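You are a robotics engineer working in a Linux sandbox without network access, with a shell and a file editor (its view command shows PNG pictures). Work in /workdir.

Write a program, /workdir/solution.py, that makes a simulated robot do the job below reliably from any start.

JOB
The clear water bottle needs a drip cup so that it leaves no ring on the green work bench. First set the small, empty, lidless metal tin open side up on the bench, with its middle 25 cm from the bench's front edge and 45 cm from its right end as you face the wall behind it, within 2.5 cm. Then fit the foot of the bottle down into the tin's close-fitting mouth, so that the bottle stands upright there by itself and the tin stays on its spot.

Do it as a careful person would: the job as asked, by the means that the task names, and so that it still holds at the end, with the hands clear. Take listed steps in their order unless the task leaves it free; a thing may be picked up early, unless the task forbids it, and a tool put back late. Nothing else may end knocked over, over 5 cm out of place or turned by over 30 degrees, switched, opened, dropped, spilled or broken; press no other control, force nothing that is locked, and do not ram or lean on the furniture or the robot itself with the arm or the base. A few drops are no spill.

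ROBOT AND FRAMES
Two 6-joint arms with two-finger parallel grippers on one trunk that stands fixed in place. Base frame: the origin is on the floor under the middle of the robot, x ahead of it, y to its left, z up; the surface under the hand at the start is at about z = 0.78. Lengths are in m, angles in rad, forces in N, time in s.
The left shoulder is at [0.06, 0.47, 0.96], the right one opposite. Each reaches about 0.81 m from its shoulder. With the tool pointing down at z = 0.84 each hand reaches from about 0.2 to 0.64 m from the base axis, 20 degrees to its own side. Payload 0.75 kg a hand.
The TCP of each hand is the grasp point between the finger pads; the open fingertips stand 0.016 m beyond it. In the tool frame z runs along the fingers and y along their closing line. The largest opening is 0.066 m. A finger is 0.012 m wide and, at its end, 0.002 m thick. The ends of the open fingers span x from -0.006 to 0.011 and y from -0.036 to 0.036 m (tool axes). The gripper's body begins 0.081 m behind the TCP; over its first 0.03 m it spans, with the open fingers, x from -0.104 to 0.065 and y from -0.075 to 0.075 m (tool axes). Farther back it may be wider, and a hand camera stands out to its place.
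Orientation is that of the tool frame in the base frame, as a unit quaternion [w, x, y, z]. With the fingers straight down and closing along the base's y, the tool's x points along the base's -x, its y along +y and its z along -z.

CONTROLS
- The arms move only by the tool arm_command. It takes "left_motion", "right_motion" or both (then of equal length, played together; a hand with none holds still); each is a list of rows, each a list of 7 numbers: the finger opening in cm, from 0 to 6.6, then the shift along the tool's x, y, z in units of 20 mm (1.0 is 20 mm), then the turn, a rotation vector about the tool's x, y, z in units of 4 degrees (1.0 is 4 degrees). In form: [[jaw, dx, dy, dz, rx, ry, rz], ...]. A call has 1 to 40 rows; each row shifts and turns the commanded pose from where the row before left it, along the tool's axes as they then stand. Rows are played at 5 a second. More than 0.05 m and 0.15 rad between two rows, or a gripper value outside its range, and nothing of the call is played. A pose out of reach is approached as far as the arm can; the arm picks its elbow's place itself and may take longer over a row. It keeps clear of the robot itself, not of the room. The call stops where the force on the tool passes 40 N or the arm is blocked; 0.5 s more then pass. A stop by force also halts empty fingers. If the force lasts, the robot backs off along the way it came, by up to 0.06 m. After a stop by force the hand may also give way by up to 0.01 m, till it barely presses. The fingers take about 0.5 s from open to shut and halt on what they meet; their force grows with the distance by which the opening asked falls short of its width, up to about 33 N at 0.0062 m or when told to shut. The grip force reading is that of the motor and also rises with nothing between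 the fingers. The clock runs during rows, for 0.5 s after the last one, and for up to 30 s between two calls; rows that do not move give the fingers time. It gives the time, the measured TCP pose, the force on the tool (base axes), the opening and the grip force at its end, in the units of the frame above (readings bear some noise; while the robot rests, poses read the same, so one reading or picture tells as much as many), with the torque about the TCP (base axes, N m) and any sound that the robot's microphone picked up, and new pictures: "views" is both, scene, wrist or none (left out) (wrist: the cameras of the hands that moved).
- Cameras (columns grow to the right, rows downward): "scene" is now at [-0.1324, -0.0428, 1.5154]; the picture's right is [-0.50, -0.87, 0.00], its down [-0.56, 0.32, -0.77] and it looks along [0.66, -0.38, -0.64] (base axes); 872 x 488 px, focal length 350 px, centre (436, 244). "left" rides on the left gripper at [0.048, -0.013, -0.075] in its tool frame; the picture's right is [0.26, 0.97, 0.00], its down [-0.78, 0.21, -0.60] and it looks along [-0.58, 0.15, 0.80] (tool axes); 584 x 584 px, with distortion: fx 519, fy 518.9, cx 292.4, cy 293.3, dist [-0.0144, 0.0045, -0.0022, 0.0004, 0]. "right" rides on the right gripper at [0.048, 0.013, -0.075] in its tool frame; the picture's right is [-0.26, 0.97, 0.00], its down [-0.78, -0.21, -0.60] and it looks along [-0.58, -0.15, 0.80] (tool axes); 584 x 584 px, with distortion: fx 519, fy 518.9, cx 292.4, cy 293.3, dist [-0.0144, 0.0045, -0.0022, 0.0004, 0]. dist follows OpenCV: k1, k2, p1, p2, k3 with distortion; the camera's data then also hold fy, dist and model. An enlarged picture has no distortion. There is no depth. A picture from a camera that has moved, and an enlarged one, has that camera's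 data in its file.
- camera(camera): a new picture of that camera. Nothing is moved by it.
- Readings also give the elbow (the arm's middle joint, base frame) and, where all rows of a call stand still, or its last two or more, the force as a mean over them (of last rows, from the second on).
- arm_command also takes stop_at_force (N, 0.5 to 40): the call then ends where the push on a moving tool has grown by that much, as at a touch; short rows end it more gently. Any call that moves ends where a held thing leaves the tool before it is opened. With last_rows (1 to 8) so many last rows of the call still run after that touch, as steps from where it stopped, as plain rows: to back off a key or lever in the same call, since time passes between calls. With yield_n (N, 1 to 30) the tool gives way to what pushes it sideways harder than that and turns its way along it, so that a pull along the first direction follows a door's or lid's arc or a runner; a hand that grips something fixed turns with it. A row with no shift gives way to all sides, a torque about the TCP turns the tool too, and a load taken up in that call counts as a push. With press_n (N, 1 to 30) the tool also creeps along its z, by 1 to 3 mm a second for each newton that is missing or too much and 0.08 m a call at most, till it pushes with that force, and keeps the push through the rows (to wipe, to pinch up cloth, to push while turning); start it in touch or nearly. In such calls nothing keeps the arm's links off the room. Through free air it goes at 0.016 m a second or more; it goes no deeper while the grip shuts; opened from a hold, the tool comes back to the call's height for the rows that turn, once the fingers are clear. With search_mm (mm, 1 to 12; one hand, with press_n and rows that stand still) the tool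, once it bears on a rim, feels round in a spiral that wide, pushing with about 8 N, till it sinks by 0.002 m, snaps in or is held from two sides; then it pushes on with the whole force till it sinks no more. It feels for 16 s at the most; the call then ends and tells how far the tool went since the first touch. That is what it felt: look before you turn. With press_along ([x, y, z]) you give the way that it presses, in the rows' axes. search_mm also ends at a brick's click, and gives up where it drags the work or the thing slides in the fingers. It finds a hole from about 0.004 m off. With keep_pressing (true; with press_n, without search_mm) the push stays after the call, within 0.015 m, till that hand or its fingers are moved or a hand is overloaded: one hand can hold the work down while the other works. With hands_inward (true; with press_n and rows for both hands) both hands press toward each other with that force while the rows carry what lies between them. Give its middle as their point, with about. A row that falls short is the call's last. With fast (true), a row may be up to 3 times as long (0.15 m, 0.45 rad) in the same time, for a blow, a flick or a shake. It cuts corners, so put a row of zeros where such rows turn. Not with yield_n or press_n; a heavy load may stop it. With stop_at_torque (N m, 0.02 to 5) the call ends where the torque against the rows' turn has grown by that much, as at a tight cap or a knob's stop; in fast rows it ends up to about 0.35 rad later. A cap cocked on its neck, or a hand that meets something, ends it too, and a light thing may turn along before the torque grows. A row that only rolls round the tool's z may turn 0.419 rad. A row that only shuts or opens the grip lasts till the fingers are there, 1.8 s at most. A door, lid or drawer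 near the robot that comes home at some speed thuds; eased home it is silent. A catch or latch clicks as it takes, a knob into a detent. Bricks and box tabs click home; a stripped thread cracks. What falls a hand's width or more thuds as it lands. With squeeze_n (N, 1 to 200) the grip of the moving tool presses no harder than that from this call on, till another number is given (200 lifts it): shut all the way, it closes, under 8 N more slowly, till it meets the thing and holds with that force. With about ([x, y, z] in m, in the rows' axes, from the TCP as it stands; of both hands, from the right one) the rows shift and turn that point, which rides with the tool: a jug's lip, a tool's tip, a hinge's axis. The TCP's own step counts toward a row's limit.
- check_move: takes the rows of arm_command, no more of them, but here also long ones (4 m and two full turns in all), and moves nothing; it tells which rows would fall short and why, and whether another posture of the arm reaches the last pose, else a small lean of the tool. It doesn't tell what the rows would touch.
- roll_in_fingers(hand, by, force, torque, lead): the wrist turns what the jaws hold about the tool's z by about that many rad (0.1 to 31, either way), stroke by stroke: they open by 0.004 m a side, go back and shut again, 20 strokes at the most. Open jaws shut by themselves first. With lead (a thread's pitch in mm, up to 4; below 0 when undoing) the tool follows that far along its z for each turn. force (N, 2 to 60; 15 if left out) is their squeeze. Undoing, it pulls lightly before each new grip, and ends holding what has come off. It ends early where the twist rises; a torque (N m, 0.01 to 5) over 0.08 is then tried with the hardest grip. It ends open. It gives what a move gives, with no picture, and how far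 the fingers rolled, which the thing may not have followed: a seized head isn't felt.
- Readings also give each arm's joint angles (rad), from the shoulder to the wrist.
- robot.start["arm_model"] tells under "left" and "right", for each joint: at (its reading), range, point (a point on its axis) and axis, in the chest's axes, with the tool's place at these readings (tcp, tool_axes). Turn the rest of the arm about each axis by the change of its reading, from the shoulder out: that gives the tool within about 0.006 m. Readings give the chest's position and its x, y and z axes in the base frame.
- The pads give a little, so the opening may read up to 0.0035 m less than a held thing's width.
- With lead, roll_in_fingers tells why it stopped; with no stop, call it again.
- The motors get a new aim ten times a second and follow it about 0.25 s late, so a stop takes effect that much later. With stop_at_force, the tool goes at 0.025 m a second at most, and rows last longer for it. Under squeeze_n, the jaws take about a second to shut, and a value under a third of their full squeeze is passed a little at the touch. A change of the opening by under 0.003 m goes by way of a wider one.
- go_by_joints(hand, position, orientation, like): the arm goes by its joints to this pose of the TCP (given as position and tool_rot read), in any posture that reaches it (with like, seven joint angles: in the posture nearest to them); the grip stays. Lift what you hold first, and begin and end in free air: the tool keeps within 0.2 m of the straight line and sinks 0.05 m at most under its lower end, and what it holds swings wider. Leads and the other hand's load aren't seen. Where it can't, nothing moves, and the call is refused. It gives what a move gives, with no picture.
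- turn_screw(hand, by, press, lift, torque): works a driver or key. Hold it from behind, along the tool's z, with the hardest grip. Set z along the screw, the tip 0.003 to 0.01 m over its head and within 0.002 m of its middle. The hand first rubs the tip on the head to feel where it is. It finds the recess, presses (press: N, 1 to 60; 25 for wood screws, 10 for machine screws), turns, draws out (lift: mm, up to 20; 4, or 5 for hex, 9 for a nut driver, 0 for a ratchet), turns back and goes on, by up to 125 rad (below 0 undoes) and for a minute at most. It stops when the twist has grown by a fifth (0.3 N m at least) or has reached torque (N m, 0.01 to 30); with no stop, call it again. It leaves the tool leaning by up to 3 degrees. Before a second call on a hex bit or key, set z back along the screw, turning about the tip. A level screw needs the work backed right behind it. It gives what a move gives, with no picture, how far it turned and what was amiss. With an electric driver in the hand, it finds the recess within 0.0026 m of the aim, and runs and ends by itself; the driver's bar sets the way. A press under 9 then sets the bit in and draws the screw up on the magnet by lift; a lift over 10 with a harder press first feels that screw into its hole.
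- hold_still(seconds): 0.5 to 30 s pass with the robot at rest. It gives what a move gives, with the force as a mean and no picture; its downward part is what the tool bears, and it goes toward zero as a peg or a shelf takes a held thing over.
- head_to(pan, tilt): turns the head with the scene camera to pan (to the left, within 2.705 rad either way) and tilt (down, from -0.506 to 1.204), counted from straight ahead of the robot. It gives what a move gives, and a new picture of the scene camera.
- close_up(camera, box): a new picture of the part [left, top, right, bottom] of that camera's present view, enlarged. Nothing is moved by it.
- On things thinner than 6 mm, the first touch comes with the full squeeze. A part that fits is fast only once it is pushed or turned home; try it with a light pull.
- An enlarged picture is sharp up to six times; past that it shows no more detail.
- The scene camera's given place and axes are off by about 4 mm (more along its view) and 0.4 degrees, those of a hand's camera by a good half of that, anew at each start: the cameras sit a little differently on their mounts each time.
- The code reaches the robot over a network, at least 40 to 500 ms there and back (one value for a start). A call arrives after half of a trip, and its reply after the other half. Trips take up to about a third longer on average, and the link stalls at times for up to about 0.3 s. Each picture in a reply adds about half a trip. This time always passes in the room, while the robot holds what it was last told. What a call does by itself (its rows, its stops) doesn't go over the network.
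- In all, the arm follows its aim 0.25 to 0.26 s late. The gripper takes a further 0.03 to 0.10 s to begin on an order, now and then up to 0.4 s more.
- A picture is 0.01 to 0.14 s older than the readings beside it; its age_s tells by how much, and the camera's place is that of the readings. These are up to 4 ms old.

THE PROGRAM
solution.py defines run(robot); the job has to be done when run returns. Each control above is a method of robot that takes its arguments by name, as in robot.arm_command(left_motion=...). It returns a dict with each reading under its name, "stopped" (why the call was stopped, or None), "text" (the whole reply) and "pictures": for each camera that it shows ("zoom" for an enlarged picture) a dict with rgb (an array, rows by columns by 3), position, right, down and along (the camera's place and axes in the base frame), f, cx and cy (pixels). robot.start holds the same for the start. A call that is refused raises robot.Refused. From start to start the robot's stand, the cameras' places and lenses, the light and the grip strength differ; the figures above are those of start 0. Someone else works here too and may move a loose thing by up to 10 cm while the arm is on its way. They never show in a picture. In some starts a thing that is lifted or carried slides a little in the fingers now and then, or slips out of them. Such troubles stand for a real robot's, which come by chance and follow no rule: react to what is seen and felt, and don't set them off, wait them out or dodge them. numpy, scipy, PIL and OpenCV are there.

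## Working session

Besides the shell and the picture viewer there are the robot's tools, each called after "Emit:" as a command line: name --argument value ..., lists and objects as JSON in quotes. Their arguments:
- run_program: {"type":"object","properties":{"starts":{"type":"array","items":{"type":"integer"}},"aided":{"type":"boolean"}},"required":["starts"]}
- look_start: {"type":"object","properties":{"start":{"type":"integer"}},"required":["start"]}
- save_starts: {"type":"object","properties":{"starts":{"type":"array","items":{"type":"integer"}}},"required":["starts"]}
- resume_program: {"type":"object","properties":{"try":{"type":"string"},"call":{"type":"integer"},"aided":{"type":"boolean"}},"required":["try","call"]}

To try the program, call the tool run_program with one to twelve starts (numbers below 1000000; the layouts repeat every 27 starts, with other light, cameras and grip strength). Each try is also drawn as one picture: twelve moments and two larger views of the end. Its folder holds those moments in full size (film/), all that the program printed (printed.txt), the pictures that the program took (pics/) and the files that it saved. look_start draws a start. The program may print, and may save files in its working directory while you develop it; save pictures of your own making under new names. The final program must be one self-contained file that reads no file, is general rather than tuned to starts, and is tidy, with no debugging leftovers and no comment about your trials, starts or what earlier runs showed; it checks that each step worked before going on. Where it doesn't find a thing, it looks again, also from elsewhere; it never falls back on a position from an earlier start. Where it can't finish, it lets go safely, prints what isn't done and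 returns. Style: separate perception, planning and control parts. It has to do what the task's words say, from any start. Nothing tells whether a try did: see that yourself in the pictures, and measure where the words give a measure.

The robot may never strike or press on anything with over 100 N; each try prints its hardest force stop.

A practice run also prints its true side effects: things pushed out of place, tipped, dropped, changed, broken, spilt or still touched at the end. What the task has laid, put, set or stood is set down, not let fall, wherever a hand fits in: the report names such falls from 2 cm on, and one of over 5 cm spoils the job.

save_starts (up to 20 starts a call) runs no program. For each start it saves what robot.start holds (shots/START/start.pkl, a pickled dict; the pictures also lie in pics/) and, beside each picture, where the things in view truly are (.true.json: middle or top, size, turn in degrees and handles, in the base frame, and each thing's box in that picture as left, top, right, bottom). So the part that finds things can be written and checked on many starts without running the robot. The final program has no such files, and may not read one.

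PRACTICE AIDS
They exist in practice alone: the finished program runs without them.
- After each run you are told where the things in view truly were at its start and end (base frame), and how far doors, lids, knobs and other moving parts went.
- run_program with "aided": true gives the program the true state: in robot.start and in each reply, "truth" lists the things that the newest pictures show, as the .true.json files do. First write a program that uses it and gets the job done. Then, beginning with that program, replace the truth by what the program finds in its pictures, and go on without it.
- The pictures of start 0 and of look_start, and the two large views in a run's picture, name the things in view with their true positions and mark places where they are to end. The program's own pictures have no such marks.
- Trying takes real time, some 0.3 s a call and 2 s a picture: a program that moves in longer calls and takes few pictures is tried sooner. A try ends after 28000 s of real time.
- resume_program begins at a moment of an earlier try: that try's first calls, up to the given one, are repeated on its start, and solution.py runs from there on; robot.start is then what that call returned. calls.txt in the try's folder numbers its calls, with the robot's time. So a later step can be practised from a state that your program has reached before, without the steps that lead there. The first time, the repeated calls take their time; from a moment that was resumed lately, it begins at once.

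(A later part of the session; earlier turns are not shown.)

View /workdir/my/m0.png

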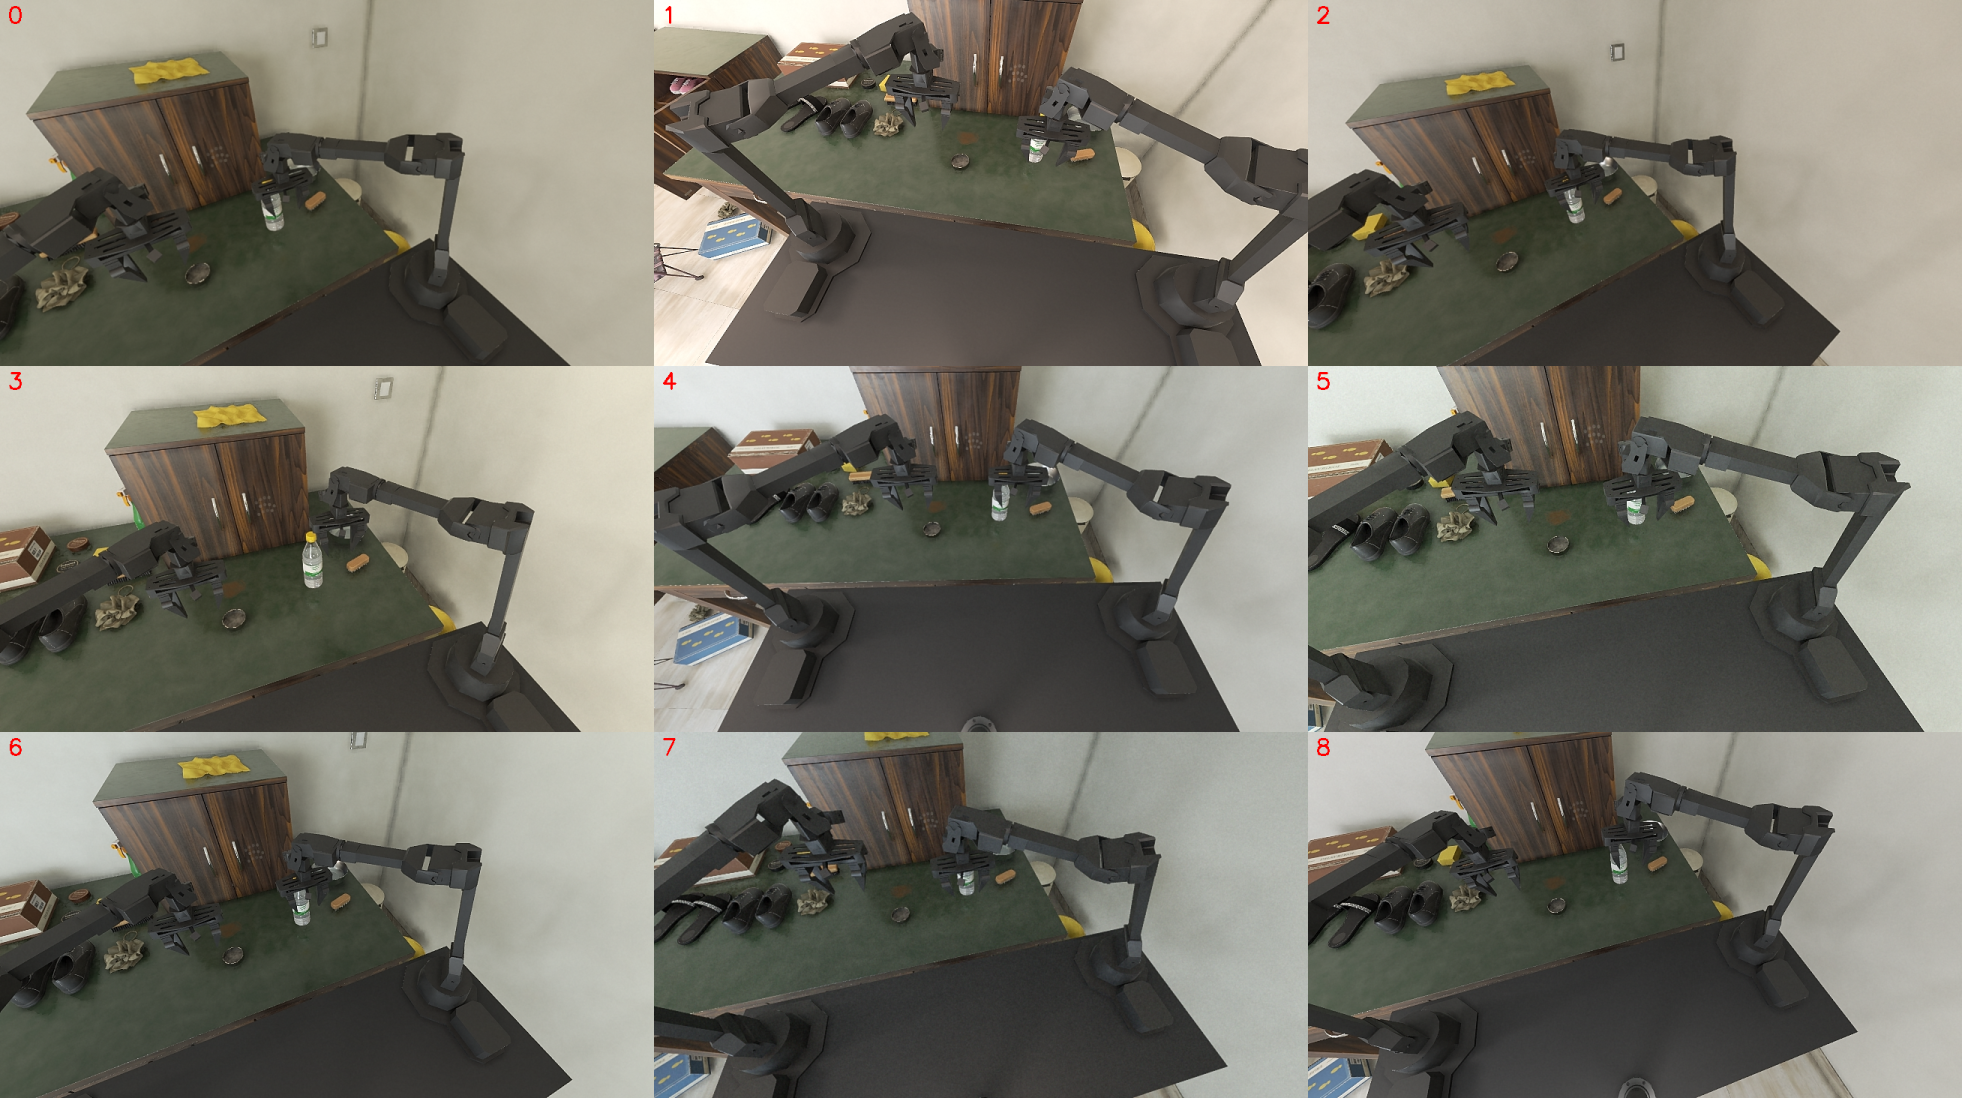

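View /workdir/my/m1.png

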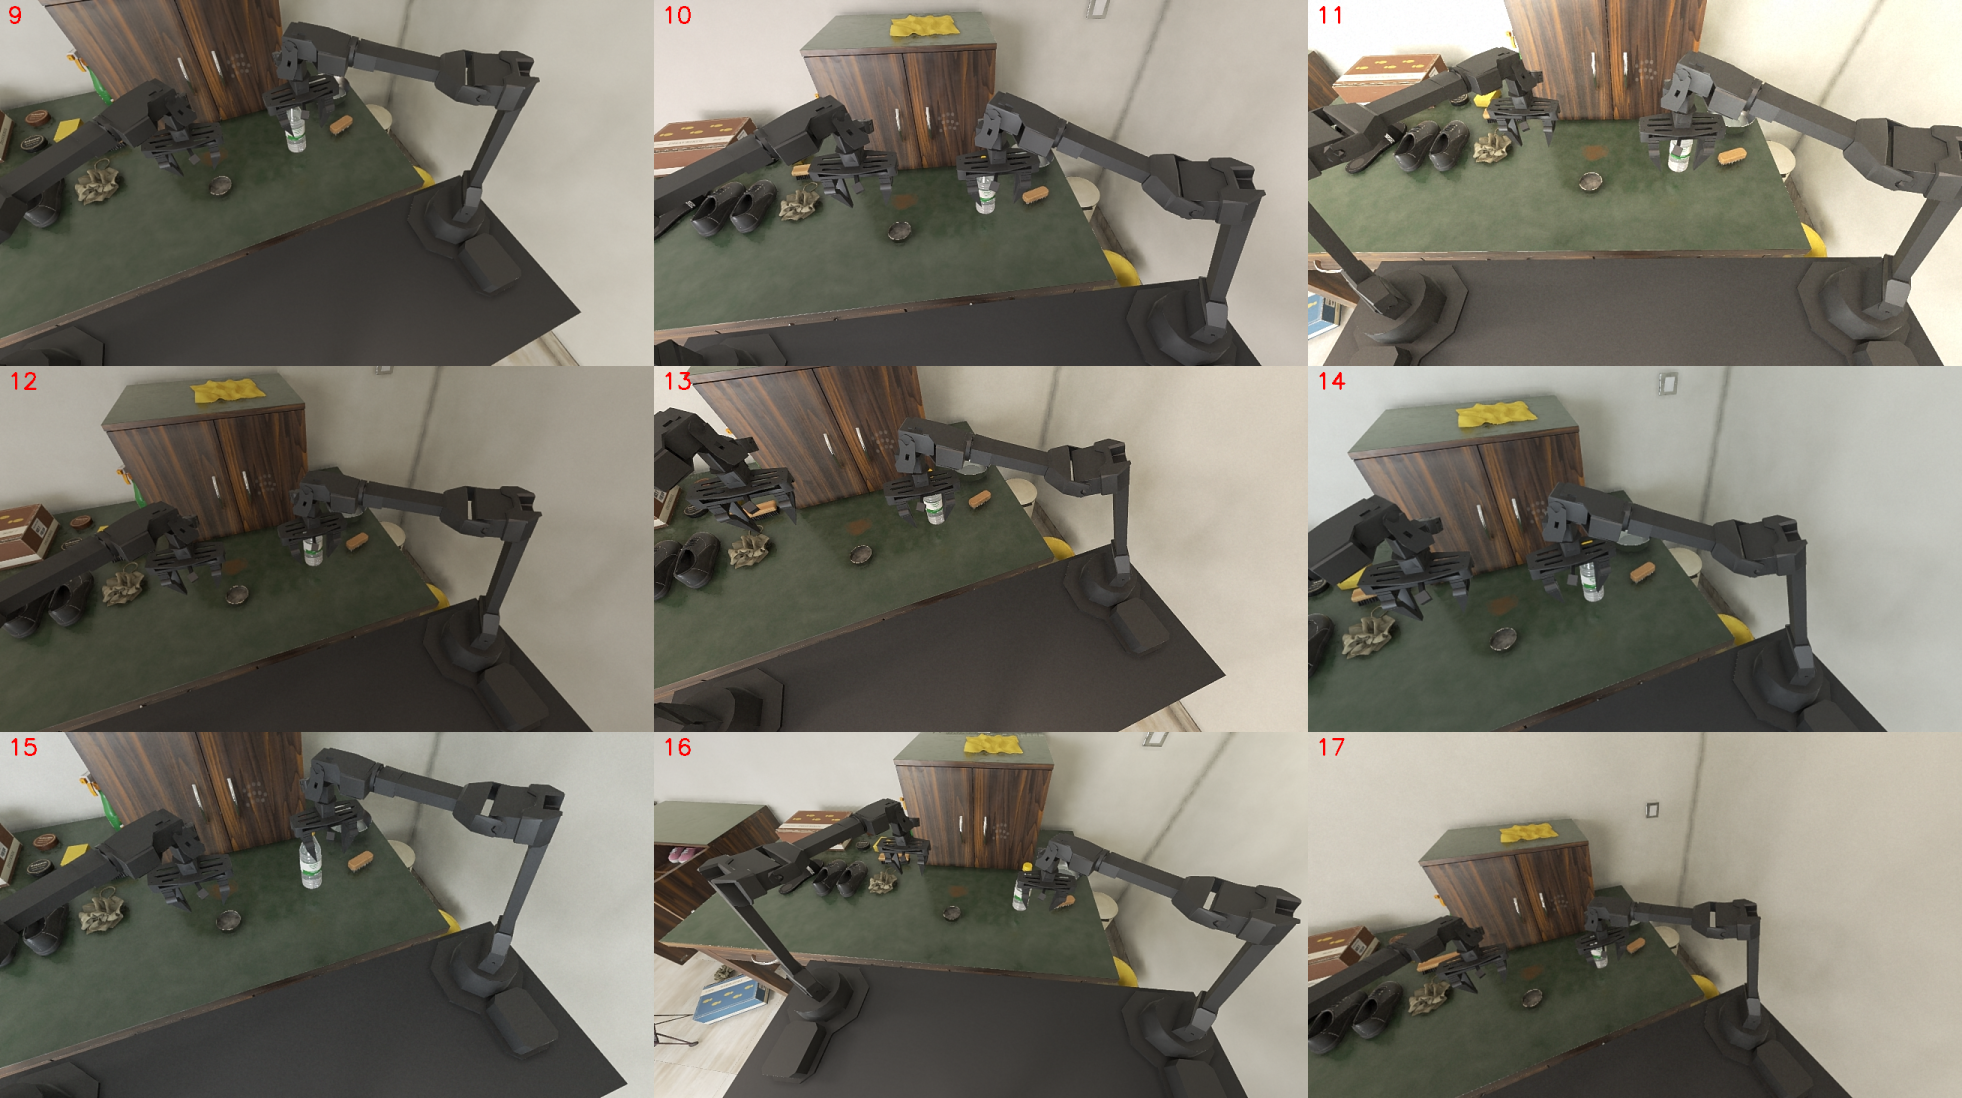

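```bash
cd /workdir; cat > /tmp/e.py <<'E'
import pickle,json,numpy as np
for s in range(40):
    d=pickle.load(open(f'shots/{s}/start.pkl','rb'))
    out=[]
    for c in ['scene','left','right']:
        p=d['pictures'][c]
        for t in json.load(open(f'shots/{s}/pics/000_{c}.true.json'))['things']:
            if t['name'] in('used-up polish tin',) and 'box' in t:
                v=np.array(t['centre'])-p['position']
                u=np.array([v@p['right'],v@p['down']])/(v@p['along'])*p['f']+[p['cx'],p['cy']]
                b=t['box']; e=np.array([(b[0]+b[2])/2,(b[1]+b[3])/2])-u
                out.append(f"{c} {np.round(np.degrees(e/p['f']),1)} w{b[2]-b[0]}")
    print(s,d['pictures']['scene']['position'],d['head pan, tilt'],d['pictures']['scene']['rgb'].shape[:2],*out)
E
python3 /tmp/e.py
mkdir -p dev; cat > dev/lib.py <<'E'
import numpy as np, cv2, pickle
from scipy.spatial.transform import Rotation as Rot
np.set_printoptions(precision=4, suppress=True, linewidth=160)
SH={'left':np.array([0.06,0.47,0.96]),'right':np.array([0.06,-0.47,0.96])}
def quat(q): return Rot.from_quat([q[1],q[2],q[3],q[0]]).as_matrix()
def tool(az,lean,roll=0.):
    """az heading, lean from straight down toward heading"""
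    R0=np.diag([-1.,1,-1])
    return Rot.from_euler('z',az).as_matrix()@Rot.from_euler('y',-lean).as_matrix()@R0@Rot.from_euler('z',roll).as_matrix()
def az_of(h,p): return np.arctan2(p[1]-SH[h][1],p[0]-SH[h][0])
LOG=[]
def keep(tag,r):
    LOG.append((tag,r)); return r
def dump(): pickle.dump(LOG,open('log.pkl','wb'))
def truth(r,name):
    T=r.get('truth')
    if isinstance(T,dict): T=T.get('things',T)
    for t in T or []:
        if t['name']==name: return t
class Arm:
    def __init__(s,robot,h):
        s.robot=robot;s.h=h;s.upd(robot.start);s.cp=s.p.copy();s.cR=s.R.copy();s.jaw=6.6
    def upd(s,r):
        s.r=r;s.p=np.array(r[s.h+'_position']);s.R=quat(r[s.h+'_tool_rot']);s.F=np.array(r[s.h+'_contact_force']);s.open=r[s.h+'_opening']
    def rows(s,p,R,step=0.03,astep=0.12,hold=0):
        rv=Rot.from_matrix(s.cR.T@R).as_rotvec()
        n=int(max(1,np.ceil(np.linalg.norm(p-s.cp)/step),np.ceil(np.linalg.norm(rv)/astep)))
        n=min(n,40-hold)
        out=[];Rc=s.cR
        for i in range(n):
            out.append([s.jaw,*(Rc.T@(p-s.cp)/n/0.02),*(np.degrees(rv/n)/4)])
            Rc=Rc@Rot.from_rotvec(rv/n).as_matrix()
        return [[float(x) for x in r] for r in out+[[s.jaw,0,0,0,0,0,0]]*hold]
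    def go(s,p=None,R=None,step=0.03,astep=0.12,hold=0,jaw=None,tag='',**kw):
        p=s.cp if p is None else np.array(p,float);R=s.cR if R is None else R
        if jaw is not None: s.jaw=jaw
        r=s.robot.arm_command(**{s.h+'_motion':s.rows(p,R,step,astep,hold)},**kw)
        s.cp=p.copy();s.cR=R;s.upd(r);keep(tag,r);s.show(tag);return r
    def show(s,tag):
        r=s.r
        print(f"{r['time']:.1f} {s.h} {tag} cmd",s.cp,'err mm',np.round((s.p-s.cp)*1e3,1),'deg',np.round(np.degrees(Rot.from_matrix(s.R@s.cR.T).as_rotvec()),1),'F',s.F,'open',s.open,r[s.h+'_grasp_force'],'q',r[s.h+'_joint angles'],r['stopped'])
E
cat > dev/x1.py <<'E'
def box(p,X,half):
    v=np.array(X)-p['position'];z=v@p['along'];u=np.array([v@p['right'],v@p['down']])/z*p['f']+[p['cx'],p['cy']];h=half/z*p['f']
    return [int(u[0]-h),int(u[1]-h),int(u[0]+h),int(u[1]+h)]
def run(robot):
  try:
    print(robot.start['truth'])
    L=Arm(robot,'left');R=Arm(robot,'right')
    tin=np.array(truth(robot.start,'used-up polish tin')['centre']);bot=np.array(truth(robot.start,'water bottle')['centre'])
    for i in range(2): L.go(hold=2,tag='still')
    L.go([0.33,0.40,1.12],tool(0,0.3),tag='park')
    for i in range(2): L.go(hold=2,tag='still')
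    R.go([0.3,-0.2,1.15],tag='up')
    R.go([0.33,-0.47,1.22],tool(0,0.5),tag='park')
    print(R.r['text'])
    r=keep('head',robot.head_to(pan=-0.2,tilt=0.87));print(r['text'])
    p=r['pictures']['scene']
    r=keep('ztin',robot.close_up(camera='scene',box=box(p,tin,0.07)));print(r['text'],{k:(v if k!='rgb' else v.shape) for k,v in r['pictures']['zoom'].items()},box(p,tin,0.07))
    r=keep('zbot',robot.close_up(camera='scene',box=box(p,bot,0.13)));print(r['text'],{k:(v if k!='rgb' else v.shape) for k,v in r['pictures']['zoom'].items()})
    r=keep('zall',robot.close_up(camera='scene',box=[250,130,690,376]));print(r['text'],{k:(v if k!='rgb' else v.shape) for k,v in r['pictures']['zoom'].items()})
    a=az_of('left',tin);Rt=tool(a,0.5)
    print(robot.check_move(left_motion=L.rows(tin-Rt[:,2]*0.12,Rt))['text'])
    L.go(tin-Rt[:,2]*0.12,Rt,hold=2,tag='tin12',views='wrist')
    L.go(tin-Rt[:,2]*0.06,Rt,hold=2,tag='tin6',views='both')
    for d in [(2,0,0),(2,0,0),(2,0,0),(-2,0,0),(-2,0,0),(-2,0,0),(0,2,0),(0,2,0),(0,2,0),(0,-2,0),(0,-2,0),(0,-2,0),(0,0,2),(0,0,2),(0,0,2),(0,0,2),(0,0,2)]:
        L.go(L.cp+np.array(d)*1e-3,hold=2,tag=str(d))
    a=az_of('right',bot);Rb=tool(a,1.4);cap=np.array([bot[0],bot[1],0.98])
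    R.go(cap-Rb[:,2]*0.15+[0,0,0.05],Rb,hold=2,tag='b15',views='wrist')
    R.go(cap-Rb[:,2]*0.07,Rb,hold=2,tag='b7',views='both')
  finally: dump()
E
cat dev/lib.py dev/x1.py > solution.py
```

```text
0 [-0.1324 -0.0428  1.5154] [-0.52, 0.698] (488, 872) scene [0.  0.9] w35 left [-0.3  0.8] w89
1 [-0.1348  0.0117  1.495 ] [0.161, 0.955] (488, 872) scene [-0.4  0.4] w25 left [-3.3 -1.3] w90
2 [-0.1331 -0.0434  1.5149] [-0.532, 0.705] (488, 872) scene [-0.1 -0.4] w31 left [ 1.3 -0.9] w96
3 [-0.1262 -0.0273  1.5141] [-0.325, 0.714] (488, 872) scene [-0.1  0.5] w33 left [-2.2  1.5] w119
4 [-0.1343 -0.0017  1.4944] [-0.023, 0.962] (488, 872) scene [-0.3 -0.4] w24 left [-0.5 -0.4] w93
5 [-0.1332 -0.0144  1.4976] [-0.194, 0.92] (488, 872) scene [-0.1 -0.4] w30 left [-2.8 -2. ] w95
6 [-0.1314 -0.0313  1.5076] [-0.394, 0.792] (488, 872) scene [-0.  -0.4] w29 left [-0.8  0.3] w114
7 [-0.1346 -0.017   1.4965] [-0.23, 0.934] (488, 872) scene [0.5 0.2] w26 left [2.  0.5] w83
8 [-0.1382 -0.0202  1.4933] [-0.286, 0.979] (488, 872) scene [0.1 0.5] w26 left [6.3 3.6] w101
9 [-0.1391 -0.0287  1.4958] [-0.4, 0.944] (488, 872) scene [-0.   0.2] w33 left [-0.8 -3.6] w118
10 [-0.1243 -0.0098  1.5102] [-0.117, 0.761] (488, 872) scene [-0.1  0.8] w32 left [ 0.3 -1.5] w90
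11 [-1.3060e-01 -7.0000e-04  1.4993e+00] [-0.01, 0.897] (488, 872) scene [-0.1  0.6] w31 left [-0.1  1.2] w144
12 [-0.1292 -0.0266  1.5082] [-0.33, 0.785] (488, 872) scene [0.  0.5] w32 left [-0.   0.4] w118
13 [-0.1385 -0.0258  1.4951] [-0.36, 0.955] (488, 872) scene [0.1 0.3] w32 left [-1.9 -1.9] w99
14 [-0.1269 -0.0309  1.5152] [-0.368, 0.702] (488, 872) scene [-0.6  0.8] w38 left [ 1.4 -1.3] w93
15 [-0.1361 -0.0254  1.4978] [-0.344, 0.916] (488, 872) scene [ 0.8 -0. ] w35 left [ 0.1 -2.6] w118
16 [-0.1301  0.0067  1.5002] [0.087, 0.885] (488, 872) scene [0.2 0.2] w23 left [1.3 2.3] w139
17 [-0.1258 -0.0344  1.5207] [-0.401, 0.639] (488, 872) scene [-0.2  0.2] w29 left [-0.9  0.7] w126
18 [-0.1475 -0.0404  1.4935] [-0.599, 0.974] (488, 872) scene [0.5 0.2] w35 left [ 2.9 -2.8] w115
19 [-0.1238  0.0016  1.51  ] [0.019, 0.763] (488, 872) scene [-0.   0.3] w27 left [0.4 0. ] w85
20 [-0.1259 -0.018   1.5097] [-0.218, 0.766] (488, 872) scene [0.5 0.4] w27 left [-2.1  1.9] w104
21 [-0.1316 -0.0201  1.5016] [-0.26, 0.867] (488, 872) scene [ 0.4 -0. ] w31 left [-4.2 -0.6] w118
22 [-0.1318 -0.0101  1.4985] [-0.134, 0.908] (488, 872) scene [-0.9 -0.6] w28 left [-2.1 -2. ] w135
23 [-0.1327 -0.0235  1.5011] [-0.307, 0.871] (488, 872) scene [0.5 0.5] w29 left [ 1.4 -0.4] w120
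24 [-0.1325 -0.0254  1.5025] [-0.328, 0.855] (488, 872) scene [-0.1  0.8] w26 left [ 1.  -3.6] w88
25 [-0.1374 -0.0408  1.5057] [-0.531, 0.815] (488, 872) scene [-0.2  0.3] w35 left [-0.8  0.8] w90
26 [-0.1467 -0.0415  1.4951] [-0.602, 0.953] (488, 872) scene [-0.2 -0. ] w32 left [0.8 2.4] w86
27 [-0.1281 -0.008   1.5036] [-0.101, 0.843] (488, 872) scene [-0.5  0.1] w25 left [ 0.  -0.1] w112
28 [-0.1306 -0.0356  1.512 ] [-0.436, 0.738] (488, 872) scene [ 0.5 -0.3] w31 left [-3.9 -1.7] w106
29 [-0.1311 -0.0064  1.499 ] [-0.084, 0.902] (488, 872) scene [0.1 0.7] w26 left [ 0.2 -1.8] w116
30 [-0.136  -0.0381  1.5054] [-0.494, 0.819] (488, 872) scene [-0.1 -0.4] w34 left [-1.2  1.4] w114
31 [-0.1221 -0.0164  1.5165] [-0.192, 0.686] (488, 872) scene [0.1 0.2] w26 left [-0.2 -1.4] w98
32 [-0.1204 -0.0163  1.5205] [-0.187, 0.641] (488, 872) scene [-0.2  0.1] w27 left [-2.7 -1.9] w103
33 [-1.3530e-01 -5.0000e-04  1.4933e+00] [-0.007, 0.977] (488, 872) scene [-0.3 -0.1] w25 left [-1.3 -0.1] w109
34 [-0.1247 -0.0129  1.5101] [-0.155, 0.763] (488, 872) scene [ 0.3 -0. ] w28 left [ 1.9 -0.1] w91
35 [-0.1354 -0.0157  1.4951] [-0.216, 0.953] (488, 872) scene [-0.2  0. ] w31 left [5.2 3.6] w120
36 [-0.122  -0.0099  1.5043] [-0.115, 0.789] (488, 872) scene [ 0.1 -0.1] w27 left [-1.2 -3.8] w118
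37 [-0.1236 -0.0091  1.5112] [-0.108, 0.749] (488, 872) scene [-0.3 -0.5] w33 left [ 0.2 -2.2] w114
38 [-0.1277 -0.0019  1.5034] [-0.024, 0.845] (488, 872) scene [-0.  -0.4] w26 left [-0.   1.4] w119
39 [-0.1323 -0.0144  1.4987] [-0.19, 0.904] (488, 872) scene [-0.3  0.4] w27 left [ 0.3 -0.3] w90
```

Emit:
run_program --starts '[0]' --aided true

```text
start 0: the program ran to its end; ended at 44 s after 33 calls; force stops 0; side effects: none; picture: runs/004_start0/film.png
truly, at the start (base frame, m): used-up polish tin middle [0.45, 0.08, 0.789], turned -90.0 degrees; green work bench top [0.49, 0.32, 0.78], turned -90.0 degrees; water bottle middle [0.53, -0.2, 0.886], turned -90.0 degrees; lid middle [0.53, -0.2, 0.99], turned -90.0 degrees; sole brush middle [0.55, -0.38, 0.797], turned -70.0 degrees; right bench drawer middle [0.406, -0.187, 0.662], slid to 0.0 (shut 0.0, open 0.33); right small cupboard door middle [0.774, -0.119, 1.002], turned to 0.0 degrees (shut 0.0, open 112.0)
truly, at the end (base frame, m): used-up polish tin middle [0.45, 0.08, 0.789], turned -90.0 degrees; green work bench top [0.49, 0.32, 0.78], turned -90.0 degrees; water bottle middle [0.53, -0.2, 0.886], turned -90.0 degrees; lid middle [0.53, -0.2, 0.99], turned -90.0 degrees; sole brush middle [0.55, -0.38, 0.797], turned -70.0 degrees; middle bench drawer middle [0.406, 0.32, 0.662], slid to 0.0 (shut 0.0, open 0.33); right bench drawer middle [0.406, -0.187, 0.662], slid to 0.0 (shut 0.0, open 0.33); right small cupboard door middle [0.774, -0.119, 1.002], turned to 0.0 degrees (shut 0.0, open 112.0); olive duster middle [0.606, 0.434, 0.793], its own corners [[0.668, 0.496, 0.781], [0.549, 0.475, 0.782], [0.549, 0.405, 0.782], [0.67, 0.399, 0.782]], 36%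 lying open; steel water bowl middle [0.73, -0.405, 0.813], turned -90.0 degrees; left small cupboard door middle [0.774, 0.159, 1.002], turned to 0.0 degrees (shut 0.0, open 112.0); tie of the olive duster middle [0.705, 0.43, 0.782]
truly, parts that move: right bench drawer slides from 0 (shut) to 330 (open) mm: 0 at the start, 0 to 0 on the way, 0 at the end; right small cupboard door turns from 0 (shut) to 112 (open) degrees: 0 at the start, 0 to 0 on the way, 0 at the end; middle bench drawer slides from 0 (shut) to 330 (open) mm: 0 at the start, 0 to 0 on the way, 0 at the end; left small cupboard door turns from 0 (shut) to 112 (open) degrees: 0 at the start, 0 to 0 on the way, 0 at the end
 err mm [ 1.5 -0.7  1.5] deg [-0.  -0.   0.3] F [ 5.  -3.8  2.4] open 0.0661 0.1 q [0.785, 0.473, 0.0, 1.747, -0.003, 0.421, 0.005] None
27.1 left (0, 2, 0) cmd [0.4297 0.1023 0.8417] err mm [ 0.8 -2.2  1. ] deg [0.1 0.1 0.2] F [ 4.  -5.6  2.3] open 0.0661 0.0 q [0.785, 0.473, 0.0, 1.749, -0.002, 0.421, 0.003] None
28.2 left (0, 2, 0) cmd [0.4297 0.1043 0.8417] err mm [ 0.2 -3.2 -0.5] deg [-0.   0.4  0.1] F [ 5.2 -6.9  1.3] open 0.0661 0.0 q [0.782, 0.473, 0.0, 1.756, 0.014, 0.419, -0.014] None
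29.4 left (0, 2, 0) cmd [0.4297 0.1063 0.8417] err mm [-1.3 -1.7 -3.6] deg [0.2 0.6 0.1] F [ 7.4 -7.1 -0.8] open 0.0661 0.0 q [0.778, 0.473, 0.0, 1.765, 0.019, 0.415, -0.021] None
30.6 left (0, -2, 0) cmd [0.4297 0.1043 0.8417] err mm [-1.3  0.4 -3.6] deg [0.2 0.7 0.1] F [ 3.  -2.9 -2.6] open 0.0661 0.1 q [0.778, 0.473, 0.0, 1.766, 0.017, 0.415, -0.019] None
31.7 left (0, -2, 0) cmd [0.4297 0.1023 0.8417] err mm [-1.1  2.4 -3.4] deg [0.2 0.7 0.2] F [-4.8  6.4 -2.3] open 0.0661 0.0 q [0.778, 0.473, 0.0, 1.765, 0.016, 0.415, -0.014] None
32.9 left (0, -2, 0) cmd [0.4297 0.1003 0.8417] err mm [-0.9  1.7 -1.5] deg [-0.   0.5  0.3] F [-4.7  6.6 -1.4] open 0.0661 0.0 q [0.784, 0.473, 0.0, 1.759, 0.01, 0.417, -0.005] None
34.0 left (0, 0, 2) cmd [0.4297 0.1003 0.8437] err mm [-1.2  1.8 -3.6] deg [0.1 0.6 0.3] F [-3.7  4.3 -4.1] open 0.0661 0.1 q [0.784, 0.471, 0.0, 1.758, 0.01, 0.421, -0.005] None
35.2 left (0, 0, 2) cmd [0.4297 0.1003 0.8457] err mm [-1.8  2.2 -5.7] deg [0.3 0.7 0.4] F [-3.   3.8 -5.1] open 0.0661 0.0 q [0.784, 0.471, 0.0, 1.758, 0.009, 0.426, -0.002] None
36.4 left (0, 0, 2) cmd [0.4297 0.1003 0.8477] err mm [-1.9  2.2 -7.5] deg [0.3 0.9 0.3] F [-4.3  4.4 -4.8] open 0.0661 0.0 q [0.784, 0.471, 0.0, 1.756, 0.009, 0.429, -0.002] None
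37.5 left (0, 0, 2) cmd [0.4297 0.1003 0.8497] err mm [-3.   2.9 -9.7] deg [0.6 1.1 0.3] F [-2.7  2.3 -5.8] open 0.0661 0.1 q [0.784, 0.471, 0.0, 1.756, 0.009, 0.438, -0.003] None
38.8 left (0, 0, 2) cmd [0.4297 0.1003 0.8517] err mm [ -2.6   2.4 -10.6] deg [0.7 1.2 0.3] F [-2.8  3.  -6.8] open 0.0661 0.1 q [0.784, 0.471, 0.0, 1.751, 0.009, 0.443, -0.003] None
41.4 right b15 cmd [ 0.4018 -0.2736  1.0555] err mm [-14.  -39.8  35.5] deg [-1.9  8.8 -5.1] F [-1.2  1.4  5.6] open 0.0661 0.0 q [0.449, -0.572, 0.0, 2.449, -0.234, 0.019, 0.279] None
43.7 right b7 cmd [ 0.4702 -0.2344  0.9919] err mm [-25.6 -46.3  18.7] deg [-2.3  9.6 -4.9] F [-10.   -4.2   2.7] open 0.0661 0.0 q [0.468, -0.173, 0.0, 2.424, 0.061, -0.344, -0.009] None
```

```bash
cd /workdir/runs/004_start0; ls . pics film; cut -c1-420 printed.txt | head -90
```

```text
.:
calls.txt
film
film.png
log.pkl
pics
printed.txt
solution.py

film:
00_0s.png
01_5s.png
02_12s.png
03_13s.png
04_19s.png
05_25s.png
06_25s.png
07_31s.png
08_36s.png
09_41s.png
10_44s.png
11_44s.png

pics:
000_left.json
000_left.png
000_right.json
000_right.png
000_scene.json
000_scene.png
010_scene.json
010_scene.png
011_zoom.json
011_zoom.png
012_zoom.json
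012_zoom.png
013_zoom.json
013_zoom.png
015_left.json
015_left.png
016_left.json
016_left.png
016_scene.json
016_scene.png
037_right.json
037_right.png
039_right.json
039_right.png
039_scene.json
039_scene.png
[{'name': 'used-up polish tin', 'centre': [0.45, 0.08, 0.789], 'size': [0.071, 0.071, 0.018], 'yaw': -90.0, 'tilt': 0, 'foot_top_z': [0.78, 0.798]}, {'name': 'green work bench', 'top': [0.49, 0.32, 0.78], 'size': [1.66, 0.51], 'yaw': -90.0}, {'name': 'water bottle', 'centre': [0.53, -0.2, 0.886], 'size': [0.064, 0.064, 0.213], 'yaw': -90.0, 'tilt': 0, 'foot_top_z': [0.78, 0.993]}, {'name': 'lid', 'centre': [0.53, -0.
1.2 left still cmd [0.2763 0.0899 1.0766] err mm [0.  0.  0.1] deg [0. 0. 0.] F [-3.3  6.5 -6.3] open 0.0661 0.1 q [1.054, 0.291, 0.0, 1.124, 0.002, 1.738, 1.052] None
2.4 left still cmd [0.2763 0.0899 1.0766] err mm [-0.1 -0.1  0.2] deg [0. 0. 0.] F [-3.2  5.7 -5.5] open 0.0661 0.0 q [1.054, 0.291, 0.0, 1.122, 0.002, 1.738, 1.052] None
5.3 left park cmd [0.33 0.4  1.12] err mm [ 0.1 -2.8 -2.2] deg [-0.5  0.8 -0.1] F [ 8.5 -4.5  8.3] open 0.0661 0.1 q [0.319, -0.428, 0.0, 1.824, -0.08, 1.471, 0.316] None
6.5 left still cmd [0.33 0.4  1.12] err mm [ 0.4 -1.6 -2.1] deg [-0.6  0.8  0. ] F [ 8.2 -4.5  7. ] open 0.0661 0.0 q [0.314, -0.428, 0.0, 1.824, -0.079, 1.471, 0.312] None
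7.6 left still cmd [0.33 0.4  1.12] err mm [ 0.3 -1.5 -2.2] deg [-0.6  0.8  0. ] F [ 8.1 -4.6  5.4] open 0.0661 0.1 q [0.314, -0.428, 0.0, 1.826, -0.079, 1.471, 0.312] None
9.4 right up cmd [ 0.3  -0.2   1.15] err mm [ 2.7  2.6 -9.5] deg [-0.9  0.7  0. ] F [ 1.9 -0.1 -6. ] open 0.0661 0.1 q [0.845, 0.082, 0.0, 1.197, -0.002, 1.894, 0.841] None
12.1 right park cmd [ 0.33 -0.47  1.22] err mm [ 0.5 -2.9 -1.8] deg [ 0.8  0.6 -0.2] F [7.1 2.  8.6] open 0.0661 0.1 q [-0.026, -0.485, 0.0, 1.566, 0.023, 1.574, -0.016] None
time: 12.1
left_position: [0.3301, 0.3987, 1.1176]
left_tool_rot: [0.143, -0.001, 0.99, -0.005]
left_contact_force: [6.4, -3.8, 4.1]
left_moment: [0.1, 0.23, 0.06]
left_opening: 0.0661
left_grasp_force: 0.0
left_joint angles: [0.314, -0.429, 0.0, 1.827, -0.079, 1.47, 0.312]
left_elbow: [-0.007, 0.4921, 1.2582]
right_position: [0.3305, -0.4729, 1.2182]
right_tool_rot: [0.242, 0.003, 0.97, 0.006]
right_contact_force: [7.1, 2.0, 8.6]
right_moment: [-0.05, 0.48, -0.06]
right_opening: 0.0661
right_grasp_force: 0.1
right_joint angles: [-0.026, -0.485, 0.0, 1.566, 0.023, 1.574, -0.016]
right_elbow: [-0.0271, -0.468, 1.253]
right joints allow a turn about the tool's z of: [2.967, -2.967]
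chest position: [-0.0, 0.0, 0.96]
chest axes: [[1.0, 0.0, 0.0], [0.0, 1.0, 0.0], [0.0, 0.0, 1.0]]
head pan, tilt: [-0.52, 0.698]
time: 13.3
left_position: [0.33, 0.3988, 1.1176]
left_tool_rot: [0.143, -0.001, 0.99, -0.005]
left_contact_force: [5.4, -4.0, 4.4]
left_moment: [0.16, 0.19, 0.06]
left_opening: 0.0661
left_grasp_force: 0.0
left_joint angles: [0.314, -0.429, 0.0, 1.827, -0.079, 1.47, 0.312]
left_elbow: [-0.007, 0.4921, 1.2582]
right_position: [0.3307, -0.4733, 1.2187]
right_tool_rot: [0.244, 0.002, 0.97, 0.006]
right_contact_force: [8.1, 0.9, 9.2]
right_moment: [-0.07, 0.48, -0.04]
right_opening: 0.0661
right_grasp_force: 0.0
right_joint angles: [-0.03, -0.489, 0.0, 1.569, 0.024, 1.569, -0.023]
right_elbow: [-0.028, -0.467, 1.253]
chest position: [-0.0, 0.0, 0.96]
chest axes: [[1.0, 0.0, 0.0], [0.0, 1.0, 0.0], [0.0, 0.0, 1.0]]
head pan, tilt: [-0.202, 0.869]
8.87 times; it has an f, cx and cy of its own {'position': array([-0.1305, -0.0157,  1.5015]), 'right': array([-0.2012, -0.9796,  0.    ]), 'down': array([-0.7479,  0.1536, -0.6459]), 'along': array([ 0.6327, -0.1299, -0.7635]), 'f': 3101.3, 'cx': 1168.0, 'cy': 106.5, 'age_s': 0.04, 'rgb': (488, 872, 3)} [326, 232, 381, 287]
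4.88 times; it has an f, cx and cy of its own {'position': array([-0.1305, -0.0157,  1.5015]), 'right': array([-0.2011, -0.9796,  0.    ]), 'down': array([-0.7479,  0.1536, -0.6458]), 'along': array([ 0.6326, -0.1299, -0.7635]), 'f': 1705.7, 'cx': 348.2, 'cy': 478.2, 'age_s': 0.03, 'rgb': (488, 872, 3)}
1.98 times; it has an f, cx and cy of its own {'position': array([-0.1305, -0.0157,  1.5014]), 'right': array([-0.2011, -0.9796,  0.    ]), 'down': array([-0.7479,  0.1535, -0.6458]), 'along': array([ 0.6326, -0.1299, -0.7635]), 'f': 692.7, 'cx': 368.6, 'cy': 226.2, 'age_s': 0.053, 'rgb': (488, 872, 3)}
every row is in reach
17.2 left tin12 cmd [0.4093 0.1207 0.8943] err mm [0.7 1.8 0.9] deg [-0.1  0.2  0.5] F [-8.5  9.4  1.3] open 0.0661 0.2 q [0.782, 0.291, 0.0, 1.84, 0.0, 0.511, 0.005] None
18.9 left tin6 cmd [0.4297 0.1003 0.8417] err mm [0.5 1.2 2.6] deg [-0.1  0.1  0.3] F [-8.4  9.3  3.5] open 0.0661 0.1 q [0.784, 0.466, 0.0, 1.754, 0.0, 0.424, 0.003] None
20.1 left (2, 0, 0) cmd [0.4317 0.1003 0.8417] err mm [-0.4 -0.   3.4] deg [-0.1  0.   0.3] F [-9.5 10.   2.3] open 0.0661 0.0 q [0.784, 0.468, 0.0, 1.749, 0.0, 0.424, 0.003] None
21.3 left (2, 0, 0) cmd [0.4337 0.1003 0.8417] err mm [-1.4 -1.2  3.6] deg [-0.1 -0.1  0.1] F [-10.3   7.9   1.9] open 0.0661 0.1 q [0.784, 0.471, 0.0, 1.744, 0.002, 0.424, -0.002] None
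22.4 left (2, 0, 0) cmd [0.4357 0.1003 0.8417] err mm [-2.4 -0.8  3.6] deg [-0.2 -0.2  0.1] F [-10.6   8.5   1.8] open 0.0661 0.1 q [0.78, 0.471, 0.0, 1.742, 0.007, 0.424, -0.01] None
23.6 left (-2, 0, 0) cmd [0.4337 0.1003 0.8417] err mm [-0.1 -0.8  3.7] deg [-0.3 -0.2  0.3] F [-5.   5.9  2.2] open 0.0661 0.0 q [0.78, 0.473, 0.0, 1.742, 0.003, 0.424, -0.005] None
24.8 left (-2, 0, 0) cmd [0.4317 0.1003 0.8417] err mm [ 1.6 -1.   3.6] deg [-0.3 -0.2  0.3] F [ 3.2 -1.8  4.2] open 0.0661 0.1 q [0.782, 0.473, 0.0, 1.742, 0.002, 0.424, 0.0] None
25.9 left (-2, 0, 0) cmd [0.4297 0.1003 0.8417] err mm [ 1.5 -0.7  1.5] deg [-0.  -0.   0.3] F [ 5.  -3.8  2.4] open 0.0661 0.1 q [0.785, 0.473, 0.0, 1.747, -0.003, 0.421, 0.005] None
27.1 left (0, 2, 0) cmd [0.4297 0.1023 0.8417] err mm [ 0.8 -2.2  1. ] deg [0.1 0.1 0.2] F [ 4.  -5.6  2.3] open 0.0661 0.0 q [0.785, 0.473, 0.0, 1.749, -0.002, 0.421, 0.003] None
28.2 left (0, 2, 0) cmd [0.4297 0.1043 0.8417] err mm [ 0.2 -3.2 -0.5] deg [-0.   0.4  0.1] F [ 5.2 -6.9  1.3] open 0.0661 0.0 q [0.782, 0.473, 0.0, 1.756, 0.014, 0.419, -0.014] None
29.4 left (0, 2, 0) cmd [0.4297 0.1063 0.8417] err mm [-1.3 -1.7 -3.6] deg [0.2 0.6 0.1] F [ 7.4 -7.1 -0.8] open 0.0661 0.0 q [0.778, 0.473, 0.0, 1.765, 0.019, 0.415, -0.021] None
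30.6 left (0, -2, 0) cmd [0.4297 0.1043 0.8417] err mm [-1.3  0.4 -3.6] deg [0.2 0.7 0.1] F [ 3.  -2.9 -2.6] open 0.0661 0.1 q [0.778, 0.473, 0.0, 1.766, 0.017, 0.415, -0.019] None
31.7 left (0, -2, 0) cmd [0.4297 0.1023 0.8417] err mm [-1.1  2.4 -3.4] deg [0.2 0.7 0.2] F [-4.8  6.4 -2.3] open 0.0661 0.0 q [0.778, 0.473, 0.0, 1.765, 0.016, 0.415, -0.014] None
32.9 left (0, -2, 0) cmd [0.4297 0.1003 0.8417] err mm [-0.9  1.7 -1.5] deg [-0.   0.5  0.3] F [-4.7  6.6 -1.4] open 0.0661 0.0 q [0.784, 0.473, 0.0, 1.759, 0.01, 0.417, -0.005] None
34.0 left (0, 0, 2) cmd [0.4297 0.1003 0.8437] err mm [-1.2  1.8 -3.6] deg [0.1 0.6 0.3] F [-3.7  4.3 -4.1] open 0.0661 0.1 q [0.784, 0.471, 0.0, 1.758, 0.01, 0.421, -0.005] None
35.2 left (0, 0, 2) cmd [0.4297 0.1003 0.8457] err mm [-1.8  2.2 -5.7] deg [0.3 0.7 0.4] F [-3.   3.8 -5.1] open 0.0661 0.0 q [0.784, 0.471, 0.0, 1.758, 0.009, 0.426, -0.002] None
36.4 left (0, 0, 2) cmd [0.4297 0.1003 0.8477] err mm [-1.9  2.2 -7.5] deg [0.3 0.9 0.3] F [-4.3  4.4 -4.8] open 0.0661 0.0 q [0.784, 0.471, 0.0, 1.756, 0.009, 0.429, -0.002] None
37.5 left (0, 0, 2) cmd [0.4297 0.1003 0.8497] err mm [-3.   2.9 -9.7] deg [0.6 1.1 0.3] F [-2.7  2.3 -5.8] open 0.0661 0.1 q [0.784, 0.471, 0.0, 1.756, 0.009, 0.438, -0.003] None
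38.8 left (0, 0, 2) cmd [0.4297 0.1003 0.8517] err mm [ -2.6   2.4 -10.6] deg [0.7 1.2 0.3] F [-2.8  3.  -6.8] open 0.0661 0.1 q [0.784, 0.471, 0.0, 1.751, 0.009, 0.443, -0.003] None
41.4 right b15 cmd [ 0.4018 -0.2736  1.0555] err mm [-14.  -39.8  35.5] deg [-1.9  8.8 -5.1] F [-1.2  1.4  5.6] open 0.0661 0.0 q [0.449, -0.572, 0.0, 2.449, -0.234, 0.019, 0.279] None
43.7 right b7 cmd [ 0.4702 -0.2344  0.9919] err mm [-25.6 -46.3  18.7] deg [-2.3  9.6 -4.9] F [-10.   -4.2   2.7] open 0.0661 0.0 q [0.468, -0.173, 0.0, 2.424, 0.061, -0.344, -0.009] None
```

View /workdir/runs/004_start0/film.png

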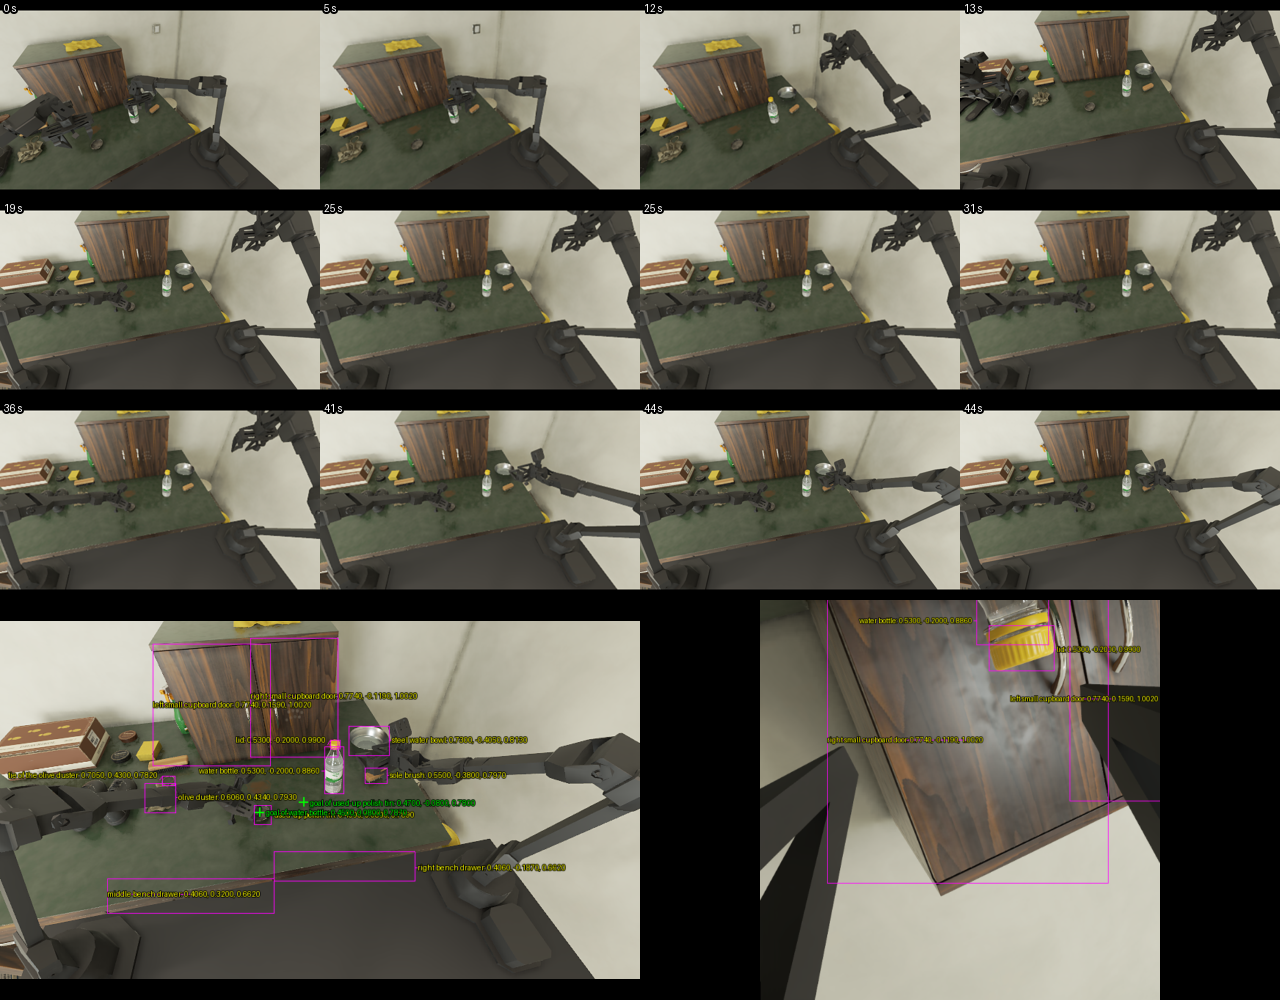

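```bash
cd /workdir/runs/004_start0; tail -5 calls.txt | cut -c1-300; python3 -c "
import pickle,cv2,numpy as np
L=pickle.load(open('log.pkl','rb'))
for t,r in L:
    if t in('b15','b7'): print('\n'.join(l for l in r['text'].split('\n') if not l.startswith(('left','chest'))));print([k for k in r])
a=[cv2.imread(f'pics/{n}.png') for n in ['010_scene','011_zoom','012_zoom','013_zoom']]
cv2.imwrite('/workdir/my/a.png',np.vstack([np.hstack(a[:2]),np.hstack(a[2:])]))
a=[cv2.imread(f'pics/{n}.png') for n in ['015_left','016_left','039_right']]
cv2.imwrite('/workdir/my/b.png',np.hstack(a))
"
```

```text
29 36.4 s arm_command
30 37.5 s arm_command
31 38.8 s arm_command
32 41.4 s arm_command
33 43.7 s arm_command
time: 41.4
right_position: [0.3878, -0.3134, 1.091]
right_tool_rot: [0.567, -0.161, 0.795, 0.141]
right_contact_force: [-1.2, 1.4, 5.6]
right_moment: [-0.22, 0.28, -0.1]
right_opening: 0.0661
right_grasp_force: 0.0
right_joint angles: [0.449, -0.572, 0.0, 2.449, -0.234, 0.019, 0.279]
right_elbow: [-0.041, -0.5191, 1.2441]
right hand out of reach, approached as far as the arm can: row 8 (row 8: the arm can't take that pose from this posture; short by 0.02 m and 0.07 rad)
right joints allow a turn about the tool's z of: [3.84, -5.061]
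head pan, tilt: [-0.202, 0.869]
['stopped', 'text', 'time', 'left_position', 'left_tool_rot', 'left_contact_force', 'left_moment', 'left_opening', 'left_grasp_force', 'left_joint angles', 'left_elbow', 'right_position', 'right_tool_rot', 'right_contact_force', 'right_moment', 'right_opening', 'right_grasp_force', 'right_joint angles', 'right_elbow', 'right hand out of reach, approached as far as the arm can', "right joints allow a turn about the tool's z of", 'chest position', 'chest axes', 'head pan, tilt', 'truth', 'pictures']
time: 43.7
right_position: [0.4446, -0.2807, 1.0106]
right_tool_rot: [0.561, -0.163, 0.799, 0.14]
right_contact_force: [-10.0, -4.2, 2.7]
right_mean force: [-8.72, -4.05, 0.99]
right_moment: [-0.17, 0.47, -0.04]
right_opening: 0.0661
right_grasp_force: 0.0
right_joint angles: [0.468, -0.173, 0.0, 2.424, 0.061, -0.344, -0.009]
right_elbow: [0.0659, -0.4673, 1.266]
right joints allow a turn about the tool's z of: [2.967, -2.967]
head pan, tilt: [-0.202, 0.869]
['stopped', 'text', 'time', 'left_position', 'left_tool_rot', 'left_contact_force', 'left_mean force', 'left_moment', 'left_opening', 'left_grasp_force', 'left_joint angles', 'left_elbow', 'right_position', 'right_tool_rot', 'right_contact_force', 'right_mean force', 'right_moment', 'right_opening', 'right_grasp_force', 'right_joint angles', 'right_elbow', "right joints allow a turn about the tool's z of", 'chest position', 'chest axes', 'head pan, tilt', 'truth', 'pictures']
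```

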